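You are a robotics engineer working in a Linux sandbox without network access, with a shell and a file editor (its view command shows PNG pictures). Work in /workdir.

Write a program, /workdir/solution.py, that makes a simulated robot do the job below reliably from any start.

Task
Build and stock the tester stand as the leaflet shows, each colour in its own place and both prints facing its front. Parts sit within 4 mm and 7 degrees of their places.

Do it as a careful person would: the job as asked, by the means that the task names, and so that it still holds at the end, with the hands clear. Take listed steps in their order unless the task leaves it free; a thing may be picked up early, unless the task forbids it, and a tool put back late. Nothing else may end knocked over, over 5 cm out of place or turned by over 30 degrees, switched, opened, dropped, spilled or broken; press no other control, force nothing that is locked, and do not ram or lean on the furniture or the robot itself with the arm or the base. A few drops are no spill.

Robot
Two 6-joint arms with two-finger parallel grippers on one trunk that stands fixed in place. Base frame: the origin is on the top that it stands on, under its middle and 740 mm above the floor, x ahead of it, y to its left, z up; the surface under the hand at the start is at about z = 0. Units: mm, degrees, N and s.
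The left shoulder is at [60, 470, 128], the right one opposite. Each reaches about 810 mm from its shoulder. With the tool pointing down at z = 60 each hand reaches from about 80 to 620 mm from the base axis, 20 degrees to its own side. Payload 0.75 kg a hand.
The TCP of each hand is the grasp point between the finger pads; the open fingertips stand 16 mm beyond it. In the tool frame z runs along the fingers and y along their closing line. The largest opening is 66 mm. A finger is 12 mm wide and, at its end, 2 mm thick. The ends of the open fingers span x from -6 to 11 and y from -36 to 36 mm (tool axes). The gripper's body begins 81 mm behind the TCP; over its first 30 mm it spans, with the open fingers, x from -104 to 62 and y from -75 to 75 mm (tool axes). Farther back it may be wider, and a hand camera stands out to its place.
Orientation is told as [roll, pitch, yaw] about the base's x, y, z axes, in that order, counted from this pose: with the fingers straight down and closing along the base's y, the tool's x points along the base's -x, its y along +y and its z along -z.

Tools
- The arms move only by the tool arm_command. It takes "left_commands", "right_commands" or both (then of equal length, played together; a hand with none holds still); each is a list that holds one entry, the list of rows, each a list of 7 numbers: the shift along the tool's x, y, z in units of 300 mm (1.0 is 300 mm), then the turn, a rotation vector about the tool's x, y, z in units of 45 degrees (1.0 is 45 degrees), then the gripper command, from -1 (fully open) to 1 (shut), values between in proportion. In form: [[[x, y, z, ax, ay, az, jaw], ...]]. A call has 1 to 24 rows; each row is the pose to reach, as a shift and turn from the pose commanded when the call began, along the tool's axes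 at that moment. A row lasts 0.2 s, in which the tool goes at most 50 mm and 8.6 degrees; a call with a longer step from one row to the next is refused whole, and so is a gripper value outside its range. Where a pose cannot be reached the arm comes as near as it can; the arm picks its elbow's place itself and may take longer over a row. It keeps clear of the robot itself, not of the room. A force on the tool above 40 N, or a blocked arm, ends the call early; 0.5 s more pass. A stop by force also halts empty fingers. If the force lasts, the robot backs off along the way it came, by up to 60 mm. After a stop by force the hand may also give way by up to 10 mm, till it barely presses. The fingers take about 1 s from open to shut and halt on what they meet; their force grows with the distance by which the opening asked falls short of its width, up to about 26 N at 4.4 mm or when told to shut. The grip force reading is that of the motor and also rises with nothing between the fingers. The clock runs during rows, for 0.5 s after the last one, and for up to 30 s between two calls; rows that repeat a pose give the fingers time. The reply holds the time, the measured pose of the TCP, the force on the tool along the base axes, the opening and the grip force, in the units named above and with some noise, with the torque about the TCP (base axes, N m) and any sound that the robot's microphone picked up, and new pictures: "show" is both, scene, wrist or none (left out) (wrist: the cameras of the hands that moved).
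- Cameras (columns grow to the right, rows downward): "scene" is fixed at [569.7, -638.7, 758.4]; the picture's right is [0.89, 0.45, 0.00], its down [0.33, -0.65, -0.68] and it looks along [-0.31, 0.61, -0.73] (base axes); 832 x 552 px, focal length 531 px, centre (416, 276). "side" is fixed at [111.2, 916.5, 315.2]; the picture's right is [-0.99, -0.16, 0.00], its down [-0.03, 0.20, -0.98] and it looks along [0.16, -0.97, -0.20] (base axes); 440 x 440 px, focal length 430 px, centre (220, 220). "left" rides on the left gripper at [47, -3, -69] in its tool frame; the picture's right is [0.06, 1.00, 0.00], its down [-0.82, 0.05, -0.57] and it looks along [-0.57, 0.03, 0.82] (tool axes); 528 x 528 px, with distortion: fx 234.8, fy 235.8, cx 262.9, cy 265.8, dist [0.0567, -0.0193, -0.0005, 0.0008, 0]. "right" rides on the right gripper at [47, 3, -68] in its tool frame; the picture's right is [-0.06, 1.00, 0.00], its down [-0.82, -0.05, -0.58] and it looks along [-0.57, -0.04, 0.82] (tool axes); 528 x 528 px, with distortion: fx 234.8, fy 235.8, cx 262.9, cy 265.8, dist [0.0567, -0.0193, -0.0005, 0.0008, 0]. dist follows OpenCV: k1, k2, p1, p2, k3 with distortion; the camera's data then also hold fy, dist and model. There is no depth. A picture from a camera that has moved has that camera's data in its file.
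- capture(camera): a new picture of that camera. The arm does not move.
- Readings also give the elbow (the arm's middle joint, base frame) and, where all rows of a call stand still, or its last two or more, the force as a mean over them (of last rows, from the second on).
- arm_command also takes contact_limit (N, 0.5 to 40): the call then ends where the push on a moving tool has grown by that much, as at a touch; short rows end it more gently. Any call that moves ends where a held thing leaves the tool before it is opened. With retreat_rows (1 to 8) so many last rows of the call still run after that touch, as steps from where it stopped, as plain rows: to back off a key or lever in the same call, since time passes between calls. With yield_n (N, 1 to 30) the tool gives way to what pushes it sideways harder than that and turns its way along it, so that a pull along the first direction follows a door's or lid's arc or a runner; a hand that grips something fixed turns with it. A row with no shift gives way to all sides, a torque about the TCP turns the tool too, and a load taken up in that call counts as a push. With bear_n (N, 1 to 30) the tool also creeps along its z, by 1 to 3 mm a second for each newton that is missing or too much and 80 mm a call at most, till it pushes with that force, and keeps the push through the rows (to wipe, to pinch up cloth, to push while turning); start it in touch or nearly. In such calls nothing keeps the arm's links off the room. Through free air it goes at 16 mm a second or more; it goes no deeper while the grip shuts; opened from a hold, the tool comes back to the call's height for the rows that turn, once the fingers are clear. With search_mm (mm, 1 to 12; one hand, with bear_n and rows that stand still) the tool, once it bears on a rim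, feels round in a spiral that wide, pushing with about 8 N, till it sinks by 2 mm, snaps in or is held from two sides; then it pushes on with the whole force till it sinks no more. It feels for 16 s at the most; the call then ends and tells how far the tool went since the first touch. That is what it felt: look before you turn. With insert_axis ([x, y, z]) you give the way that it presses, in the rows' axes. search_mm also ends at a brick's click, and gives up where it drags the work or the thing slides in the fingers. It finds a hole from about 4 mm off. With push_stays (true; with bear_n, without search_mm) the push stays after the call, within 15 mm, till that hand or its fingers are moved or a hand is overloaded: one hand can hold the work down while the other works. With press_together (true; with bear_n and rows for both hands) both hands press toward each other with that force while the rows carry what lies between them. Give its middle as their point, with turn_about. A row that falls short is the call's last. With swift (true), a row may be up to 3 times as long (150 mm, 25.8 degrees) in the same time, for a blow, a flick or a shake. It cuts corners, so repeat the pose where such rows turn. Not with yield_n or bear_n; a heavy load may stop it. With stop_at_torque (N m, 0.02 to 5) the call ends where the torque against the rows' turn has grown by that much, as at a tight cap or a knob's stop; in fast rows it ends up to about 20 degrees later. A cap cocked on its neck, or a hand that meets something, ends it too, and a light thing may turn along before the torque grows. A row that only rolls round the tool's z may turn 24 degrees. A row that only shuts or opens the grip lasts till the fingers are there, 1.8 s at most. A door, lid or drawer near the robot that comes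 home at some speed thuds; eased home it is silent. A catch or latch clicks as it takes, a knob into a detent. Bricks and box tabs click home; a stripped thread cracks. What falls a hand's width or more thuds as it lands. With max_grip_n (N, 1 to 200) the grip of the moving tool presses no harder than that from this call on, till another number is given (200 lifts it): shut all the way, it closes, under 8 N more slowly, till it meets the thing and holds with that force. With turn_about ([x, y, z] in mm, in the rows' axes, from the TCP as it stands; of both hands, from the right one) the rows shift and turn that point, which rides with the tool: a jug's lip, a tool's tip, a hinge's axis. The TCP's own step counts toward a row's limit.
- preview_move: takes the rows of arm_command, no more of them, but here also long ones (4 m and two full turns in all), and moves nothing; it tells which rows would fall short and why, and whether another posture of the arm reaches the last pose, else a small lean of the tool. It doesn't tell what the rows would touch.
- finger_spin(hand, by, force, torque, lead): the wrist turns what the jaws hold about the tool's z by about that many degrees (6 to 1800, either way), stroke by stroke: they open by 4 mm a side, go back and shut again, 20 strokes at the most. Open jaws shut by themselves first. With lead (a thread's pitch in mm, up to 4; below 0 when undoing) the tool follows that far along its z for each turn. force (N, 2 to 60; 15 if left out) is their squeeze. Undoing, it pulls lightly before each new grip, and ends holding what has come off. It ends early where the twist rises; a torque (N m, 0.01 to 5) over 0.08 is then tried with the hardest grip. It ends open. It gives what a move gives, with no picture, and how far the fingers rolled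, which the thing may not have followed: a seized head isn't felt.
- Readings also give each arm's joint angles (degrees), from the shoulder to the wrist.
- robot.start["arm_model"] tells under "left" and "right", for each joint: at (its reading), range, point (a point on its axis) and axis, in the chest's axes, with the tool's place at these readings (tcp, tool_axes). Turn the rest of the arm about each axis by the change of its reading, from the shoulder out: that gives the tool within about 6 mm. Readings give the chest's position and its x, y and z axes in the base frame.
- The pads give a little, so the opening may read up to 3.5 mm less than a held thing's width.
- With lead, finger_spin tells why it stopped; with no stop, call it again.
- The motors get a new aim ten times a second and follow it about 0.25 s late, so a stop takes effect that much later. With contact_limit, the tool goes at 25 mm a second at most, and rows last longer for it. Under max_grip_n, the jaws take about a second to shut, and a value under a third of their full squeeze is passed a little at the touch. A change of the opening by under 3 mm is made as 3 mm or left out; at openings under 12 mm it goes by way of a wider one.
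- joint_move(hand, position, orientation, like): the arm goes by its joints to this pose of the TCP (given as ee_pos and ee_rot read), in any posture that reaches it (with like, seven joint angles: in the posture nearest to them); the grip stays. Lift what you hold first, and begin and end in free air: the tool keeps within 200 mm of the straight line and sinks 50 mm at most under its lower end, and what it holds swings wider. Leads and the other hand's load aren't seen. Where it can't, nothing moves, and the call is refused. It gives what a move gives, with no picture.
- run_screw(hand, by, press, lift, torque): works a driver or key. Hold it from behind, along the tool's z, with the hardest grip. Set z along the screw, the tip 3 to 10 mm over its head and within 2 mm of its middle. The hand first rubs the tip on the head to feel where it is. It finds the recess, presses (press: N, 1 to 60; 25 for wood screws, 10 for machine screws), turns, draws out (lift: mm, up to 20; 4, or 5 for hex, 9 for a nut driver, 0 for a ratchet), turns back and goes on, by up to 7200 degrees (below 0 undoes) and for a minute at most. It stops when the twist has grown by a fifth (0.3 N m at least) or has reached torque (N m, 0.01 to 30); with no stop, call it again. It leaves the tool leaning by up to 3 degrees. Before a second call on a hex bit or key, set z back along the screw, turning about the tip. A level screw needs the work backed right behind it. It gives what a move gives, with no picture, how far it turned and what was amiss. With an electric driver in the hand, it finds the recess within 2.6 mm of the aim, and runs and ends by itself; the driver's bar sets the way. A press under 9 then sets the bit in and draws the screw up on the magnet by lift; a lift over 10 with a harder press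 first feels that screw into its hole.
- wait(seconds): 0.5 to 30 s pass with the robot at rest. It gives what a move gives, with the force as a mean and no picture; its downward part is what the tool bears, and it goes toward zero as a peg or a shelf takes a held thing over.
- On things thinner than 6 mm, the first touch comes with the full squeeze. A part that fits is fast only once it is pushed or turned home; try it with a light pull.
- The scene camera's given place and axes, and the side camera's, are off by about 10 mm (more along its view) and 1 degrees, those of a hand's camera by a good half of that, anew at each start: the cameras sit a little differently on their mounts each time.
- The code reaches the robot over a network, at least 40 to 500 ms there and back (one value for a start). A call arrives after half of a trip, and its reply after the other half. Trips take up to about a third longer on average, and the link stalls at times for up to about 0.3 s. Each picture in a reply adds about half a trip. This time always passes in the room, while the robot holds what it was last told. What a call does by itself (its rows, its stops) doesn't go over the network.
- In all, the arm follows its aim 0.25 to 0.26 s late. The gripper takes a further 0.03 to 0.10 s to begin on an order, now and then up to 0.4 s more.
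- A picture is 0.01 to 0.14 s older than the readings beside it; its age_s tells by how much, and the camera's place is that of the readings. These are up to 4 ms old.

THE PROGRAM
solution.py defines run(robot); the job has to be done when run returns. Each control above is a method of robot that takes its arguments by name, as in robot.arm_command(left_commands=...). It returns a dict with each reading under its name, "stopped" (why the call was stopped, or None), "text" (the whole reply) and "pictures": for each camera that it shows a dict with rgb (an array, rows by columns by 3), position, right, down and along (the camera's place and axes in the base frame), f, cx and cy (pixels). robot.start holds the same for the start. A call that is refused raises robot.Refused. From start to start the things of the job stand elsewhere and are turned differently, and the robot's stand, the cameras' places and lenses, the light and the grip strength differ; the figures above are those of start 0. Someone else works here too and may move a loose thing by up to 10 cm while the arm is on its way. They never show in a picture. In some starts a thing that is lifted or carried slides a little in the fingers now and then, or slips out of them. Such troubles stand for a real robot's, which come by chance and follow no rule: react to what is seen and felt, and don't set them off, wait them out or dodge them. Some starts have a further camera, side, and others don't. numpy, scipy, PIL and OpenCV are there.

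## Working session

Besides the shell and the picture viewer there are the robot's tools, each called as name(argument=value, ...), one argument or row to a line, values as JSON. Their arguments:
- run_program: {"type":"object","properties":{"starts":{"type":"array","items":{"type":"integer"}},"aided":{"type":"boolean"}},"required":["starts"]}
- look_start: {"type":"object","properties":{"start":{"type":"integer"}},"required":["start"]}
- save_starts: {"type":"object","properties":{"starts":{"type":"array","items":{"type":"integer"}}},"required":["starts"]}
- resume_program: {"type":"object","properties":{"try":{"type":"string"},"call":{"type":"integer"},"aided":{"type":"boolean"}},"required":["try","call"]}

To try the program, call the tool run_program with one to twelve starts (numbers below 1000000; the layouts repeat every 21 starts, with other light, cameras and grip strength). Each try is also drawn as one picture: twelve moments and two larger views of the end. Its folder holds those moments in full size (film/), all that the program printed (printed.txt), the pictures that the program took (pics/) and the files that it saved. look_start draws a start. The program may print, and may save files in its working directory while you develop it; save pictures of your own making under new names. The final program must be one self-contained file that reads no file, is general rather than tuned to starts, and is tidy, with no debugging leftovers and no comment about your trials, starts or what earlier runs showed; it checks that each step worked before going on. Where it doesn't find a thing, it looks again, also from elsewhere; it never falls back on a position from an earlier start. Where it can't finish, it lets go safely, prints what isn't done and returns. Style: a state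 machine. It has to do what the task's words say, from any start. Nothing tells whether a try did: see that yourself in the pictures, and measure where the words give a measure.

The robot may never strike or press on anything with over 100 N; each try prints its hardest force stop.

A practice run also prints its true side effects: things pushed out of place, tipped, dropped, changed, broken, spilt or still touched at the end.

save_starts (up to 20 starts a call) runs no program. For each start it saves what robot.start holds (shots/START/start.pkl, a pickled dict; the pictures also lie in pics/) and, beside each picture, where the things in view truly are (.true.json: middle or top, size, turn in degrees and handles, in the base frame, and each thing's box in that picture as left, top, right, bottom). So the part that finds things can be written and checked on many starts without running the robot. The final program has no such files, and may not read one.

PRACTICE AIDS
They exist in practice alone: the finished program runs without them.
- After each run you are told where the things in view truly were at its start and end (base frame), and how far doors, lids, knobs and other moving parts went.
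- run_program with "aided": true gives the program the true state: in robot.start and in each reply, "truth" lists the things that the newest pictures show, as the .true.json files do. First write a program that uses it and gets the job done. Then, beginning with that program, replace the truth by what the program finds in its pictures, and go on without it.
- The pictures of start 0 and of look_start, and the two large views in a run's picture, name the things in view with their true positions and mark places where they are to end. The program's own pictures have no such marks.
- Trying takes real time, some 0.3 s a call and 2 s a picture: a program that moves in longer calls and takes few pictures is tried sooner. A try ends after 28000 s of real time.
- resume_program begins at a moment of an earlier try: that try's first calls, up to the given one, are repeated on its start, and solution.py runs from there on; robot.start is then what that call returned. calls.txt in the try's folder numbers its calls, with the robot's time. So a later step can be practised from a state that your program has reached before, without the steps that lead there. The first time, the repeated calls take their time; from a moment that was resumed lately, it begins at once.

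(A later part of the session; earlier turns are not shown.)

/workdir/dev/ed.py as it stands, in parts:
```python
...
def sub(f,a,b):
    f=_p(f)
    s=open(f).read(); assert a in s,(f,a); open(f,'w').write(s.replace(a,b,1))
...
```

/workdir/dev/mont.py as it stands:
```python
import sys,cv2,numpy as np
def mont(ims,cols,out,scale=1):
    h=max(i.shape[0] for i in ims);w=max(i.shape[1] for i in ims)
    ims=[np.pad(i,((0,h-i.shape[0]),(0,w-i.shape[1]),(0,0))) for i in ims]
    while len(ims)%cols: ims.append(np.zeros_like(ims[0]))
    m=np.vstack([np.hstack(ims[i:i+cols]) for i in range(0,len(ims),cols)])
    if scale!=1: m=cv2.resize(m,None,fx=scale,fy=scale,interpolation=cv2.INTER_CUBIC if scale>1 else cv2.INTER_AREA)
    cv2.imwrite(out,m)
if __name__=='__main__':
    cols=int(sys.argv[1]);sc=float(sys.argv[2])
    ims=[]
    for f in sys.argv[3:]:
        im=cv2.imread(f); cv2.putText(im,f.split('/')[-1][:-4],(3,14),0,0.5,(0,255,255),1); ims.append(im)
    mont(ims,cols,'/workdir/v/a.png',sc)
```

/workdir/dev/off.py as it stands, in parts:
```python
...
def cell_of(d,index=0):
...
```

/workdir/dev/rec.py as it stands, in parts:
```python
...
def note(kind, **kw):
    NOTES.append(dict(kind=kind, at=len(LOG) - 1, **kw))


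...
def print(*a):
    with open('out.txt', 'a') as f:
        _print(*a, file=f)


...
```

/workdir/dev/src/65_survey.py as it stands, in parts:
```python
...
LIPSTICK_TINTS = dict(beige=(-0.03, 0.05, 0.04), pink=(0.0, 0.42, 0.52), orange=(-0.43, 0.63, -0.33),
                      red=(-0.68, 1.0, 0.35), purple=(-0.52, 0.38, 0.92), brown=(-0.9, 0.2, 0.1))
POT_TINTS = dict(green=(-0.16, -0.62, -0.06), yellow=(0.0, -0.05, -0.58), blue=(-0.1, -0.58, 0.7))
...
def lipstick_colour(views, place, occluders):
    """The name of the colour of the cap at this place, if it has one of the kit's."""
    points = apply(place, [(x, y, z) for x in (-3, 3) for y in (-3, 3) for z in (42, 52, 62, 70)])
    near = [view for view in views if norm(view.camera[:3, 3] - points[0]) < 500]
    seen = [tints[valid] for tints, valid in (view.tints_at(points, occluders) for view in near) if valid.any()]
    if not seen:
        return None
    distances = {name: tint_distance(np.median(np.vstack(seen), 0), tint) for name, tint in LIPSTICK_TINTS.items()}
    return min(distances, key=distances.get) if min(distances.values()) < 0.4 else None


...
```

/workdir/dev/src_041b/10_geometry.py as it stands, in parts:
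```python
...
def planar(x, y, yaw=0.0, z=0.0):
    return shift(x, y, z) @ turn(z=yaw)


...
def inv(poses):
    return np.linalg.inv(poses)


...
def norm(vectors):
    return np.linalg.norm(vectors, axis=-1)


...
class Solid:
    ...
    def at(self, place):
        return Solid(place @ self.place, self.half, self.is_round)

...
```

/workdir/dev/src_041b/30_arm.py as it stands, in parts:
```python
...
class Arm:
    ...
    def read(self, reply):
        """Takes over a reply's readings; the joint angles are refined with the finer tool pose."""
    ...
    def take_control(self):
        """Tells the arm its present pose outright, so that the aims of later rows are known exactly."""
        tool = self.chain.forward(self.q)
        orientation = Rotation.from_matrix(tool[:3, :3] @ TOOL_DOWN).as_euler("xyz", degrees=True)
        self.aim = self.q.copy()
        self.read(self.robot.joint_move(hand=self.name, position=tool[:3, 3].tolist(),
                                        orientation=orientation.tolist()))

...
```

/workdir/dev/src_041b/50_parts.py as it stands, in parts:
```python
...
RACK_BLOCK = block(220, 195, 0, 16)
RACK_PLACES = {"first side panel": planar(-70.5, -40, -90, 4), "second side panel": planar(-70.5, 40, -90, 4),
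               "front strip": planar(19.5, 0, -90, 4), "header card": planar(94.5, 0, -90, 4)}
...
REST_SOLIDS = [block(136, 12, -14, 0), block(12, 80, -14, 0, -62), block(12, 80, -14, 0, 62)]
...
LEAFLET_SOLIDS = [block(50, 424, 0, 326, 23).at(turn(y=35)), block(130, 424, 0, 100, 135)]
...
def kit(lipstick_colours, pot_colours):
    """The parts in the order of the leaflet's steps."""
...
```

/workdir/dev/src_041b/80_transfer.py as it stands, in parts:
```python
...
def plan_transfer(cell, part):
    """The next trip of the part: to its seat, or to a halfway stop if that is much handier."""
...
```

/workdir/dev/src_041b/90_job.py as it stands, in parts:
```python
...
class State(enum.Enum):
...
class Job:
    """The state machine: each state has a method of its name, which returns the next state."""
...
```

```bash
cd /workdir && ls dev; cat dev/build.sh; cat dev/spy.py; awk 'NR>=355 && NR<=385' runs/041_start194/calls.txt | cut -c1-150
```

```text
again.py
build.sh
cal1.py
cal2.py
cal3.py
drop.py
ed.py
ef.py
ev.sh
exp1.py
exp10.py
exp2.py
exp3.py
exp4.py
exp5.py
exp6.py
exp7.py
exp8.py
exp9.py
exp_head.py
keep_018.py
kin.py
late.py
ld.py
mont.py
off.py
plot.py
rec.py
score.py
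spy.py
src
src_020
src_024
src_027
src_032
src_034
src_038
src_039
src_040
src_041
src_041b
t_119.py
t_119b.py
t_141.py
t_141b.py
t_141c.py
t_145.py
t_147.py
t_149.py
t_a.py
t_beige.py
t_beige2.py
t_cal.py
t_cal2.py
t_cal3.py
t_cal4.py
t_card.py
t_deck.py
t_det.py
t_fall.py
t_fing.py
t_fit.py
t_hand.py
t_hc.py
t_hc2.py
t_hc3.py
t_lips.py
t_lying.py
t_miss.py
t_piv.py
t_plan.py
t_plan2.py
t_plan3.py
t_pot.py
t_pot2.py
t_potslide.py
t_pre.py
t_pre2.py
t_rack.py
t_replay.py
t_res.py
t_rise.py
t_s127.py
t_s127b.py
t_s2.py
t_s3.py
t_s4.py
t_s5.py
t_s6.py
t_s7.py
t_same.py
t_seat.py
t_seat2.py
t_seat3.py
t_seat4.py
t_seat5.py
t_seat6.py
t_slip.py
t_wide.py
t_x.py
truthy.py
w_a.py
w_b.py
w_c.py
w_d.py
w_e.py
wrap.py
#!/bin/bash
# build.sh [extra files]: dev build with recorder;  build.sh final: the real thing
cd /workdir
if [ "$1" = final ]; then cat dev/src/*.py > solution.py; else cat dev/src/*.py "$@" dev/rec.py > solution.py; fi
python3 -m py_compile solution.py && wc -l solution.py


# ---- dev only: logging by wrapping
def tw(T): return untwist(T)/np.repeat([1,DEG],3)
def _wrap_state(name):
    f=getattr(Job,name)
    def g(self):
        TAG['tag']=name+(' '+self.part.name if self.part else '');TAG['job']=self;n=len(LOG);t0=time.process_time()
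        try: r=f(self)
        finally:
            if time.process_time()-t0>8: print('  cpu',name,round(time.process_time()-t0))
        c=self.cell
        if name=='calibrate': note('cal',cals=[a.calibration for a in c.arms],mounts=[a.rough_mount for a in c.arms],plinth=c.plinth)
        if name in('survey','search'): note('map',places={p.name:p.place for p in c.parts},plinth=c.plinth);print(name,'call',len(LOG),[(p.name[:3],*p.place[:2,3].round().astype(int).tolist()) for p in (c.parts if name=='survey' else []) if p.place is not None])
        if name=='choose' and self.transfer:
            t=self.transfer;print('==',self.part.name,t.arm.name,'cost',round(t.cost,1),'tilt',round(np.arctan2(-t.grip[2,0],-t.grip[2,2])/DEG),apply(t.grip,PINCH).round(),'seat' if t.socket is not None and norm(t.socket[:3,3]-self.part.seat[:3,3])<5 else 'RELAY','call',len(LOG))
        if name=='grasp': print(' grasp gap',self.transfer.arm.gap,tw(inv(self.transfer.grip@shift(*PINCH))@self.transfer.arm.grip@shift(*PINCH))[[0,2,4]])
        if name=='align' and r is State.INSERT:
            a=self.transfer.arm;print(' hover',len(LOG)-n,'calls',tw(inv(self.mouth)@a.held_place()),'mouth',tw(inv(self.goal)@self.mouth)[:2])
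        return r
    setattr(Job,name,g)
for _s in State:
    if _s is not State.END: _wrap_state(_s.name.lower())
_sp=Job.sight_part
def sp(self,*a):
    b=self.part.place;TAG['m']=None
    try: return _sp(self,*a)
    finally:
        m=TAG['m']
        if m is not None:
            note('pre',name=self.part.name,guess=b,fit=m.place,grip=self.transfer.grip,arm=self.transfer.arm.name,clarity=m.clarity)
            print(' pre',tw(inv(b)@m.place)[[0,1,2,5]],'%.2f'%m.clarity,m.count)
Job.sight_part=sp
_me=match_edges
def match_edges(*a,**k):
    m=_me(*a,**k);TAG['m']=m;return m
_fh=find_in_hand
def find_in_hand(view,arm,touched):
    m=_fh(view,arm,touched);print(' hand',tw(arm.grip@m.place),'%.2f'%m.clarity,m.count,'gap',arm.gap)
    note('over',name=arm.held.name,grip=arm.grip,fit=m.place,arm=arm.name,clarity=m.clarity);return m
_tp=Cell.track_plinth
def tp(self,view):
    b=self.plinth;r=_tp(self,view);m=TAG['m'];print(' plinth',tw(inv(b)@m.place),'%.2f'%m.clarity,m.count)
    note('plinth',view=view.at,guess=b,fit=m.place,arm=view.arm.name,clarity=m.clarity,count=m.count);return r
Cell.track_plinth=tp
_fs=find_seated
def find_seated(view,part,place,occ):
    m=_fs(view,part,place,occ);print(' seated',tw(inv(place)@m.place),'%.2f'%m.clarity,m.count)
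    note('seated',view=view.at,name=part.name,guess=place,fit=m.place,arm=view.arm.name,clarity=m.clarity,count=m.count);return m
_sink=sink
def sink(arm,goal,mouth):
    out=[];pl=arm.play
    def play(*a,**k):
        try: pl(*a,**k)
        finally: e=tw(inv(goal)@arm.held_place());out.append('%.1f(%.1f,%.1f)'%(e[2],e[0],e[1]))
    arm.play=play
    try: return _sink(arm,goal,mouth)
    finally: del arm.play;print(' sink',*out);note('sink',name=arm.held.name,arm=arm.name,goal=goal,mouth=mouth,grip=arm.grip,n=len(out))
_mg=measured_grip
def measured_grip(view,arm):
    g=_mg(view,arm);print(' measured',tw(arm.grip@inv(g)),'gap',arm.gap)
    note('measured',name=arm.held.name,grip=arm.grip,fit=inv(g),arm=arm.name);return g
_fl=find_lost
def find_lost(views,part,*a):
    p=_fl(views,part,*a)
    print(' lost',len(views),None if p is None else (part.solids(p)[0].place[:3,3].round(1),p[2,:3]),[(t['centre'],t['tilt']) for o in LOG[-1:] for t in o.get('truth',[]) if t['name'] in part.name])
    return p
def DBG(part,f,cl,m,ov): print('    ?',part.solids(f)[0].place[:3,3].round(),f[2,:3],'cl %.2f merit %.2f'%(cl,m),ov)
_vi=View.__init__
def vi(self,*a): _vi(self,*a);self.at=len(LOG)-1
View.__init__=vi
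355 865.5 s arm_command
356 866.9 s arm_command
357 874.9 s arm_command
358 876.2 s arm_command
359 878.8 s arm_command
360 880.2 s arm_command
361 882.3 s arm_command
362 885.1 s arm_command
363 890.0 s arm_command
364 891.5 s arm_command
365 897.3 s arm_command
366 898.3 s arm_command
367 899.7 s arm_command
368 905.4 s arm_command
369 909.4 s arm_command
370 910.8 s arm_command
371 916.6 s arm_command
372 917.6 s arm_command
373 919.1 s arm_command
374 924.8 s arm_command
375 929.7 s arm_command
376 931.2 s arm_command
377 937.1 s arm_command
378 938.0 s arm_command
379 939.4 s arm_command
380 945.3 s arm_command
381 949.7 s arm_command
382 951.1 s arm_command
383 955.6 s arm_command
384 959.7 s arm_command
385 961.1 s arm_command
```

```bash
cd /workdir && cat dev/again.py; cat dev/late.py | head -40; cat dev/rec.py; head -5 runs/041_start194/calls.txt; awk 'NR>=335 && NR<=358' runs/041_start194/calls.txt | tr '\n' ';'; grep -n "== brown" -A14 runs/042_start194/out.txt | cut -c1-150
```

```text
# ---- dev only: take the cards out again and put them back, with other grips
AG=dict(n=0,r=np.random.default_rng(1))
_inspect=Job.inspect
def inspect(self):
    if AG['n']>=4: return _inspect(self)
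    part=self.cell.parts[-1];AG['n']+=1
    h=part.kind.holds[0]
    if not hasattr(h,'c0'): h.c0=h.costs
    h.costs=h.c0+AG['r'].uniform(0,2.5,len(h.c0))
    self.part=part;part.setbacks=0
    self.transfer=best_transfer(self.cell,part,part.place,self.cell.plinth@part.seat);self.insertions=0
    t=self.transfer;print('== again',part.name,t.arm.name,'cost',round(t.cost,1),'tilt',round(np.arctan2(-t.grip[2,0],-t.grip[2,2])/DEG),apply(t.grip,PINCH).round(),apply(t.grip,CAMERA).round(),'call',len(LOG))
    return State.APPROACH
Job.inspect=inspect
# ---- dev only: staged drops late in the carry, over the stand
DROP={}
_carry=Job.carry
def carry(self):
    arm,part=self.transfer.arm,self.part
    if not DROP:
        seed=int(abs(self.robot.start['left_ee_pos'][0]*10+self.robot.start['right_ee_pos'][2]*1000));r=np.random.default_rng(seed)
        names=[p.name for p in self.cell.parts];DROP['r']=r
        DROP['names']=set(WHICH(names,r));DROP['all']=set(DROP['names'])
    if part.name in DROP['names'] and self.transfer.socket is not None:
        DROP['names'].remove(part.name);pl=arm.play;back=int(DROP['r'].integers(3,7))
        def play(aims,**k):
            del arm.play
            aims=aims[:max(2,len(aims)-back)]
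            arm.play(aims+aims[-1:]*2)
            h=arm.held;arm.held=None;arm.set_opening(arm.width+8,5);arm.held=h;arm.gap=0
            raise Setback('staged drop of the '+part.name)
        arm.play=play
    return _carry(self)
Job.carry=carry
_choose=Job.choose
def choose(self):
    if DROP and all(p.is_seated for p in self.cell.parts if p.name in DROP['all']): return State.FINISH
    return _choose(self)
Job.choose=choose


# ---- dev only: recording
import pickle, time, traceback
LOG = []
TAG = {}


class Recorder:
    def __init__(self, robot):
        self._robot, self.start, self.Refused = robot, robot.start, robot.Refused
        self._keep(robot.start, 'start', {})

    def _keep(self, o, name, kw):
        d = {k: v for k, v in o.items() if k != 'pictures'}
        d['pictures'] = {c: {a: b for a, b in p.items() if a != 'rgb'} for c, p in o.get('pictures', {}).items()}
        d.update(call=name, args=kw, tag=TAG.get('tag'))
        LOG.append(d)

    def __getattr__(self, name):
        def call(**kw):
            o = getattr(self._robot, name)(**kw)
            self._keep(o, name, kw)
            return o
        return call


NOTES = []


def note(kind, **kw):
    NOTES.append(dict(kind=kind, at=len(LOG) - 1, **kw))


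_run = run
_print = print


def print(*a):
    with open('out.txt', 'a') as f:
        _print(*a, file=f)


def run(robot):
    np.set_printoptions(suppress=True, linewidth=220, precision=2)
    t0 = time.process_time()
    try:
        _run(Recorder(robot))
    except Exception:
        print(traceback.format_exc())
        _print(traceback.format_exc()[-300:])
    _print('calls', len(LOG), 'pictures', sum(len(o['pictures']) for o in LOG), 'cpu', round(time.process_time() - t0), 't', LOG[-1].get('t'))
    pickle.dump(LOG, open('log.pkl', 'wb'))
    pickle.dump(NOTES, open('notes.pkl', 'wb'))
1 0.9 s joint_move
2 1.9 s joint_move
3 4.6 s arm_command
4 7.0 s arm_command
5 8.4 s arm_command
335 819.0 s arm_command;336 821.5 s arm_command;337 823.7 s arm_command;338 831.5 s arm_command;339 833.6 s arm_command;340 835.0 s arm_command;341 837.0 s arm_command;342 838.9 s arm_command;343 840.3 s arm_command;344 843.0 s arm_command;345 844.4 s arm_command;346 845.8 s arm_command;347 847.2 s arm_command;348 848.7 s arm_command;349 850.2 s arm_command;350 851.7 s arm_command;351 853.0 s arm_command;352 854.6 s arm_command;353 857.2 s arm_command;354 860.0 s arm_command;355 865.5 s arm_command;356 866.9 s arm_command;357 874.9 s arm_command;358 876.2 s arm_command;121:== brown lipstick right cost 0.2 tilt 0 [ 0.  0. 59.] seat call 332
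122- pre [ 1.22  0.24 -0.08  1.02] 0.76 114
123- pre [ 0.14 -0.05  0.    0.28] 0.77 114
124- pre [-0.04  0.45  0.28  0.25] 0.77 113
125- grasp gap 17.7 [ 0.07 -0.67  0.06]
126- hand [-0.39  0.07 -0.57  0.31  0.34  0.1 ] 0.72 87 gap 17.7
127- plinth [ 0.12 -0.01 -0.57 -0.05 -0.11  0.13] 0.78 302
128- hand [-0.01  0.02 -0.66  0.21  0.03  0.11] 0.73 87 gap 17.7
129- plinth [ 0.08 -0.46 -0.52 -0.08 -0.12  0.07] 0.77 294
130- hover 5 calls [-1.13 -0.45 57.13 -0.69  0.75  0.01] mouth [-0.04 -0.4 ]
131- sink 46.3(-0.4,0.4) 37.3(0.9,0.3) 29.4(1.1,-0.1) 21.8(1.0,0.2) 13.9(1.2,-0.5) 5.9(1.0,-0.2) 0.6(0.6,-0.4) 0.3(-0.1,-1.1)
132- plinth [ 0.89  0.63 -0.94  0.3  -0.21 -0.08] 0.78 267
133- seated [-0.21  0.2   0.68  0.14 -0.4  -1.61] 0.82 80
134-== green balm pot right cost 0.1 tilt 0 [ 0.  0. 15.] seat call 361
135- pre [ 0.4   0.9   0.49 -0.42] 0.66 60
```

```bash
cd /workdir && python3 - <<'E'
exec(open('dev/ed.py').read())
sub('65_survey',"""    return min(distances, key=distances.get) if min(distances.values()) < 0.4 else None
""","""    name = min(distances, key=distances.get)
    return name if distances[name] < 0.4 + 0.2 * norm(np.array(LIPSTICK_TINTS[name])) else None
""")
E
grep -n "^def norm" -A3 dev/src/10_geometry.py; grep -n "def take_control" -A12 dev/src/30_arm.py; grep -n "def __init__" -A14 dev/src/30_arm.py; grep -n "^def kit" -A22 dev/src/50_parts.py; grep -n "^class Part" -A28 dev/src/50_parts.py
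```

```text
74:def norm(vectors):
75-    return np.linalg.norm(vectors, axis=-1)
76-
77-
97:    def take_control(self):
98-        """Tells the arm its present pose outright, so that the aims of later rows are known exactly."""
99-        tool = self.chain.forward(self.q)
100-        orientation = Rotation.from_matrix(tool[:3, :3] @ TOOL_DOWN).as_euler("xyz", degrees=True)
101-        self.aim = self.q.copy()
102-        self.read(self.robot.joint_move(hand=self.name, position=tool[:3, 3].tolist(),
103-                                        orientation=orientation.tolist()))
104-
105-    def _rows_between(self, start, end, speed):
106-        """Joint aims from start to end, no farther apart than a row allows."""
107-        poses = self.chain.forward(np.linspace(start, end, 9))
108-        steps = untwist(inv(poses[:-1]) @ poses[1:])
109-        count = 8 * max(norm(steps[:, :3]).max() / speed, norm(steps[:, 3:]).max() / (7.5 * DEG))
16:    def __init__(self, robot, name):
17-        self.robot, self.name = robot, name
18-        start = robot.start
19-        self.chain = Chain(start["arm_model"][name], np.round(start["chest position"]))
20-        self.calibration = np.zeros(len(self.CALIBRATION_SPREAD))
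21-        self.rough_mount = inv(self._read_pose(start)) @ camera_pose(start["pictures"][name])
22-        self.read(start)
23-        self.aim = self.q.copy()
24-        self.bias = np.zeros(6)
25-        self.opening = self.OPEN
26-        self.held = self.grip = self.width = None
27-
28-    def _read_pose(self, reply):
29-        rotation = Rotation.from_euler("xyz", reply[self.name + "_ee_rot"], degrees=True).as_matrix()
30-        return pose(rotation @ TOOL_DOWN, reply[self.name + "_ee_pos"])
342:def kit(lipstick_colours, pot_colours):
343-    """The parts in the order of the leaflet's steps."""
344-    return [Part("first side panel", PANEL, seat=shift(-PANEL_X, ROW_Y, SLOT_FLOOR)),
345-            Part("second side panel", PANEL, seat=shift(PANEL_X, ROW_Y, SLOT_FLOOR)),
346-            Part("lipstick deck", DECK, seat=shift(0, ROW_Y, DECK_LEVEL)),
347-            *(Part(colour + " lipstick", LIPSTICK, colour=colour, seat=shift(x, ROW_Y, LIPSTICK_FLOOR))
348-              for colour, x in zip(lipstick_colours, LIPSTICK_X)),
349-            *(Part(colour + " balm pot", POT, colour=colour, seat=shift(x, POT_Y, POT_FLOOR))
350-              for colour, x in zip(pot_colours, POT_X)),
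351-            Part("header card", HEADER, seat=shift(0, HEADER_Y, SLOT_FLOOR)),
352-            Part("front strip", STRIP, seat=shift(0, STRIP_Y, STRIP_FLOOR))]
353-
354-
355-def group_edges(eye, base_edges, members, shown):
356-    """The edges of a base and of the shown parts on it that the parts, given with their poses on it, leave in sight."""
357-    groups = [(None, base_edges)] + [(part, placed_edges(part.edges(apply(inv(place), eye)), place))
358-                                     for part, place in members if part.kind in shown]
359-    return np.vstack([edges[in_sight(eye, edges[:, :3], [solid for part, place in members if part is not owner
360-                                                         for solid in part.solids(place)])] for owner, edges in groups])
313:class Part:
314-    """One part of the kit. Its place is in the base frame, None while it is lost.
315-
316-    Its seat is where it belongs and its socket where it sits now, if it does, both in the plinth's frame.
317-    Its home is its place in the rack, if it comes from there.
318-    """
319-
320-    def __init__(self, name, kind, place=None, colour=None, seat=None):
321-        self.name, self.kind, self.place, self.colour, self.seat = name, kind, place, colour, seat
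322-        self.socket = self.home = self.last_seen = None
323-        self.setbacks, self.tried_tools = 0, []
324-
325-    @property
326-    def is_seated(self):
327-        return self.socket is not None and norm(self.socket[:3, 3] - self.seat[:3, 3]) < 6
328-
329-    def solids(self, place=None):
330-        place = self.place if place is None else place
331-        return [] if place is None else [solid.at(place) for solid in self.kind.solids]
332-
333-    def edges(self, eye):
334-        return self.kind.edges(eye, self.colour)
335-
336-    def times_tried(self, tools):
337-        """For each of these tool poses, how often a hand has already gone for the part with a like one."""
338-        gaps = abs(tools - np.reshape(self.tried_tools, (-1, 1, 4, 4)))
339-        return ((norm(gaps[..., :3, 3]) < 15) & (gaps[..., :3, :3].max((2, 3)) < 0.6)).sum(0)
340-
341-
```

```bash
cd /workdir && cat > /tmp/mk.py <<'E'
exec(open('/workdir/dev/off.py').read())
import base64
d='runs/042_start194'
c,log,notes=cell_of(d)
m=[n for n in notes if n['kind']=='map'][0]
S=dict(model=log[0]['arm_model'],cals=[a.calibration.tolist() for a in c.arms],mounts=[a.rough_mount.tolist() for a in c.arms],plinth=c.plinth.tolist(),
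  places={k:v.tolist() for k,v in m['places'].items()},leaflet=(c.fixtures['leaflet'][0].place@inv(LEAFLET_SOLIDS[0].place)).tolist())
open('dev/mid.py','w').write('''
S=%r
def calibrate_(self):
    c=self.cell
    for a,cal,mo in zip(c.arms,S['cals'],S['mounts']): a.calibration=np.array(cal);a.rough_mount=np.array(mo);a.take_control()
    c.plinth=np.array(S['plinth']);c.parts=kit(list(LIPSTICK_TINTS),list(POT_TINTS));P={k:np.array(v) for k,v in S['places'].items()}
    del c.fixtures['unseen parts']
    c.fixtures['leaflet']=[s.at(np.array(S['leaflet'])) for s in LEAFLET_SOLIDS]
    c.fixtures['rest']=[s.at(P['lipstick deck']) for s in REST_SOLIDS]
    c.fixtures['rack']=[RACK_BLOCK.at(P['first side panel']@inv(RACK_PLACES['first side panel']))]
    for i,p in enumerate(c.parts):
        p.place=P[p.name]
        if p.name in RACK_PLACES: p.home=p.place
        if i<9: p.socket=p.seat.copy();p.place=c.plinth@p.seat
    note('cal',cals=[a.calibration for a in c.arms],mounts=[a.rough_mount for a in c.arms],plinth=c.plinth)
    return State.CHOOSE
Job.calibrate=calibrate_
_init=Job.__init__
def init(self,robot):
    st=robot.start;st.setdefault('arm_model',S['model'])
    for n in('left','right'):
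        if n not in st['pictures']: st['pictures'][n]=robot.capture(camera=n)['pictures'][n]
    _init(self,robot)
Job.__init__=init
'''%S)
E
python3 /tmp/mk.py && dev/build.sh dev/spy.py dev/mid.py
```

```text
2815 solution.py
```

resume_program(
  try="runs/041_start194",
  call=360,
)

```text
start 194: the program ran to its end; ended at 1257 s after 146 calls; force stops 0; side effects: none; picture: runs/043_start194/film.png
truly, at the start (base frame, mm): tester plinth middle [311.0, -60.0, 11.0], turned -90.0 degrees; side panel middle [266.0, 240.0, 38.0], turned -90.0 degrees; side panel middle [266.0, 160.0, 38.0], turned -90.0 degrees; header card middle [431.0, 200.0, 72.0], turned -90.0 degrees; front strip middle [356.0, 200.0, 22.0], turned -90.0 degrees; lipstick deck middle [375.0, -333.0, 17.0], turned -95.0 degrees; beige lipstick middle [214.0, -206.0, 37.0], turned -44.0 degrees; pink lipstick middle [114.0, -195.0, 37.0], turned -171.0 degrees; orange lipstick middle [443.0, -135.0, 37.0], turned 106.0 degrees; red lipstick middle [262.0, -207.0, 37.0], turned -162.0 degrees; purple lipstick middle [430.0, -88.0, 37.0], turned 154.0 degrees; brown lipstick middle [533.0, -419.0, 37.0], turned -178.0 degrees; green balm pot middle [364.0, -527.0, 14.0], turned 20.0 degrees; yellow balm pot middle [214.0, -411.0, 14.0], turned -77.0 degrees; blue balm pot middle [283.0, -280.0, 14.0], turned -173.0 degrees; wooden rest middle [375.0, -333.0, 7.0], turned -95.0 degrees
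truly, at the end (base frame, mm): tester plinth middle [311.0, -59.0, 11.0], turned -90.0 degrees; side panel middle [329.0, 45.0, 40.0], turned -90.0 degrees; side panel middle [329.0, -163.0, 40.0], turned 90.0 degrees; header card middle [377.0, -59.0, 74.0], turned -90.0 degrees; front strip middle [243.0, -59.0, 30.0], turned -90.0 degrees; lipstick deck middle [330.0, -59.0, 65.0], turned 90.0 degrees; beige lipstick middle [330.0, 19.0, 54.0], turned 0.0 degrees; pink lipstick middle [330.0, -11.0, 54.0], turned 180.0 degrees; orange lipstick middle [330.0, -42.0, 54.0], turned 180.0 degrees; red lipstick middle [330.0, -74.0, 54.0], turned -90.0 degrees; purple lipstick middle [330.0, -104.0, 54.0], turned -90.0 degrees; brown lipstick middle [330.0, -136.0, 54.0], turned 0.0 degrees; green balm pot middle [274.0, 10.0, 30.0], turned -39.0 degrees; yellow balm pot middle [273.0, -59.0, 30.0], turned 87.0 degrees; blue balm pot middle [274.0, -127.0, 30.0], turned 36.0 degrees; gold pump middle [265.0, 560.0, 51.0], turned -90.0 degrees
calls 147 pictures 41 cpu 36 t 1257.2
```

```bash
cd /workdir && head -16 runs/043_start194/out.txt | cut -c1-200; tail -2 runs/043_start194/out.txt; cat > /tmp/t.py <<'E'
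exec(open('/workdir/dev/off.py').read())
c,log,notes=cell_of('runs/042_start194')
for i,p in enumerate(c.parts):
    if i<9: p.socket=p.seat.copy();p.place=c.plinth@p.seat
pot=c.parts[9]
for xy in [(340,-579),(364,-626),(270,-560),(220,-600),(460,-600),(680,-300),(640,-420),(-21,-200),(-50,-150),(-50,-290),(40,-110),(600,-520)]:
    pot.place=planar(*xy);t=plan_transfer(c,pot)
    print(xy,t.arm and t.arm.name,round(float(t.cost),1),t.socket is not None)
E
python3 /tmp/t.py
```

```text
== green balm pot right cost 0.1 tilt 0 [ 0.  0. 15.] seat call 4
 pre [ 1.89 -1.94  0.05  0.01] 0.19 60
approach: the green balm pot is not where it was
 lost 4 (array([ 330.7, -583.6,   14. ]), array([0., 0., 1.])) []
search call 17 []
== green balm pot right cost 0.1 tilt 0 [ 0.  0. 15.] seat call 17
 pre [0.14 0.75 0.54 0.32] 0.67 60
 pre [ 0.11  0.26  0.4  -0.  ] 0.70 60
 pre [0.09 0.08 0.33 0.  ] 0.72 56
 grasp gap 38.4 [ 0.18 -0.07  0.12]
 hand [ 0.2  -0.31  0.33  0.36 -0.17  0.04] 0.60 43 gap 38.1
 plinth [-0.28  0.41 -0.09 -0.55 -0.17  0.11] 0.80 125
 hand [ 0.26 -0.06  0.51  0.31 -0.12  0.03] 0.54 43 gap 38.1
 plinth [-0.06  0.12  0.03 -0.43 -0.23  0.07] 0.77 80
 hover 4 calls [-0.85  1.55 13.58  0.59  0.48 -0.05] mouth [0. 0.]
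 sink 0.9(0.6,-0.0) -0.6(0.2,0.4) -0.7(-0.0,0.7)
 seated [-0.21 -0.02 -0.47  0.2   0.03 -0.2 ] 0.86 60
The tester stand is built and stocked.
(340, -579) right 0.1 True
(364, -626) right 0.1 True
(270, -560) right 0.1 True
(220, -600) right 0.1 True
(460, -600) right 0.1 True
(680, -300) None inf False
(640, -420) right 1.3 True
(-21, -200) right 0.1 True
(-50, -150) right 0.1 True
(-50, -290) right 0.1 True
(40, -110) right 0.1 True
(600, -520) right 0.1 True
```

```bash
cd /workdir && dev/build.sh final && cp -r dev/src dev/src_044 && grep -n "HEADER_Y\b.*=\|STRIP_Y.*=\|POT_X.*=\|LIPSTICK_X.*=\|PANEL_X.*=" dev/src/50_parts.py | head -5; awk 'length>120' solution.py | wc -l
```

```text
2666 solution.py
8:ROW_Y, HEADER_Y, STRIP_Y, POT_Y, PANEL_X = 18.0, 64.0, -68.0, -38.0, 104.0
9:LIPSTICK_X, POT_X = np.arange(6) * 31 - 77.5, np.array([-68.0, 0, 68])
0
```

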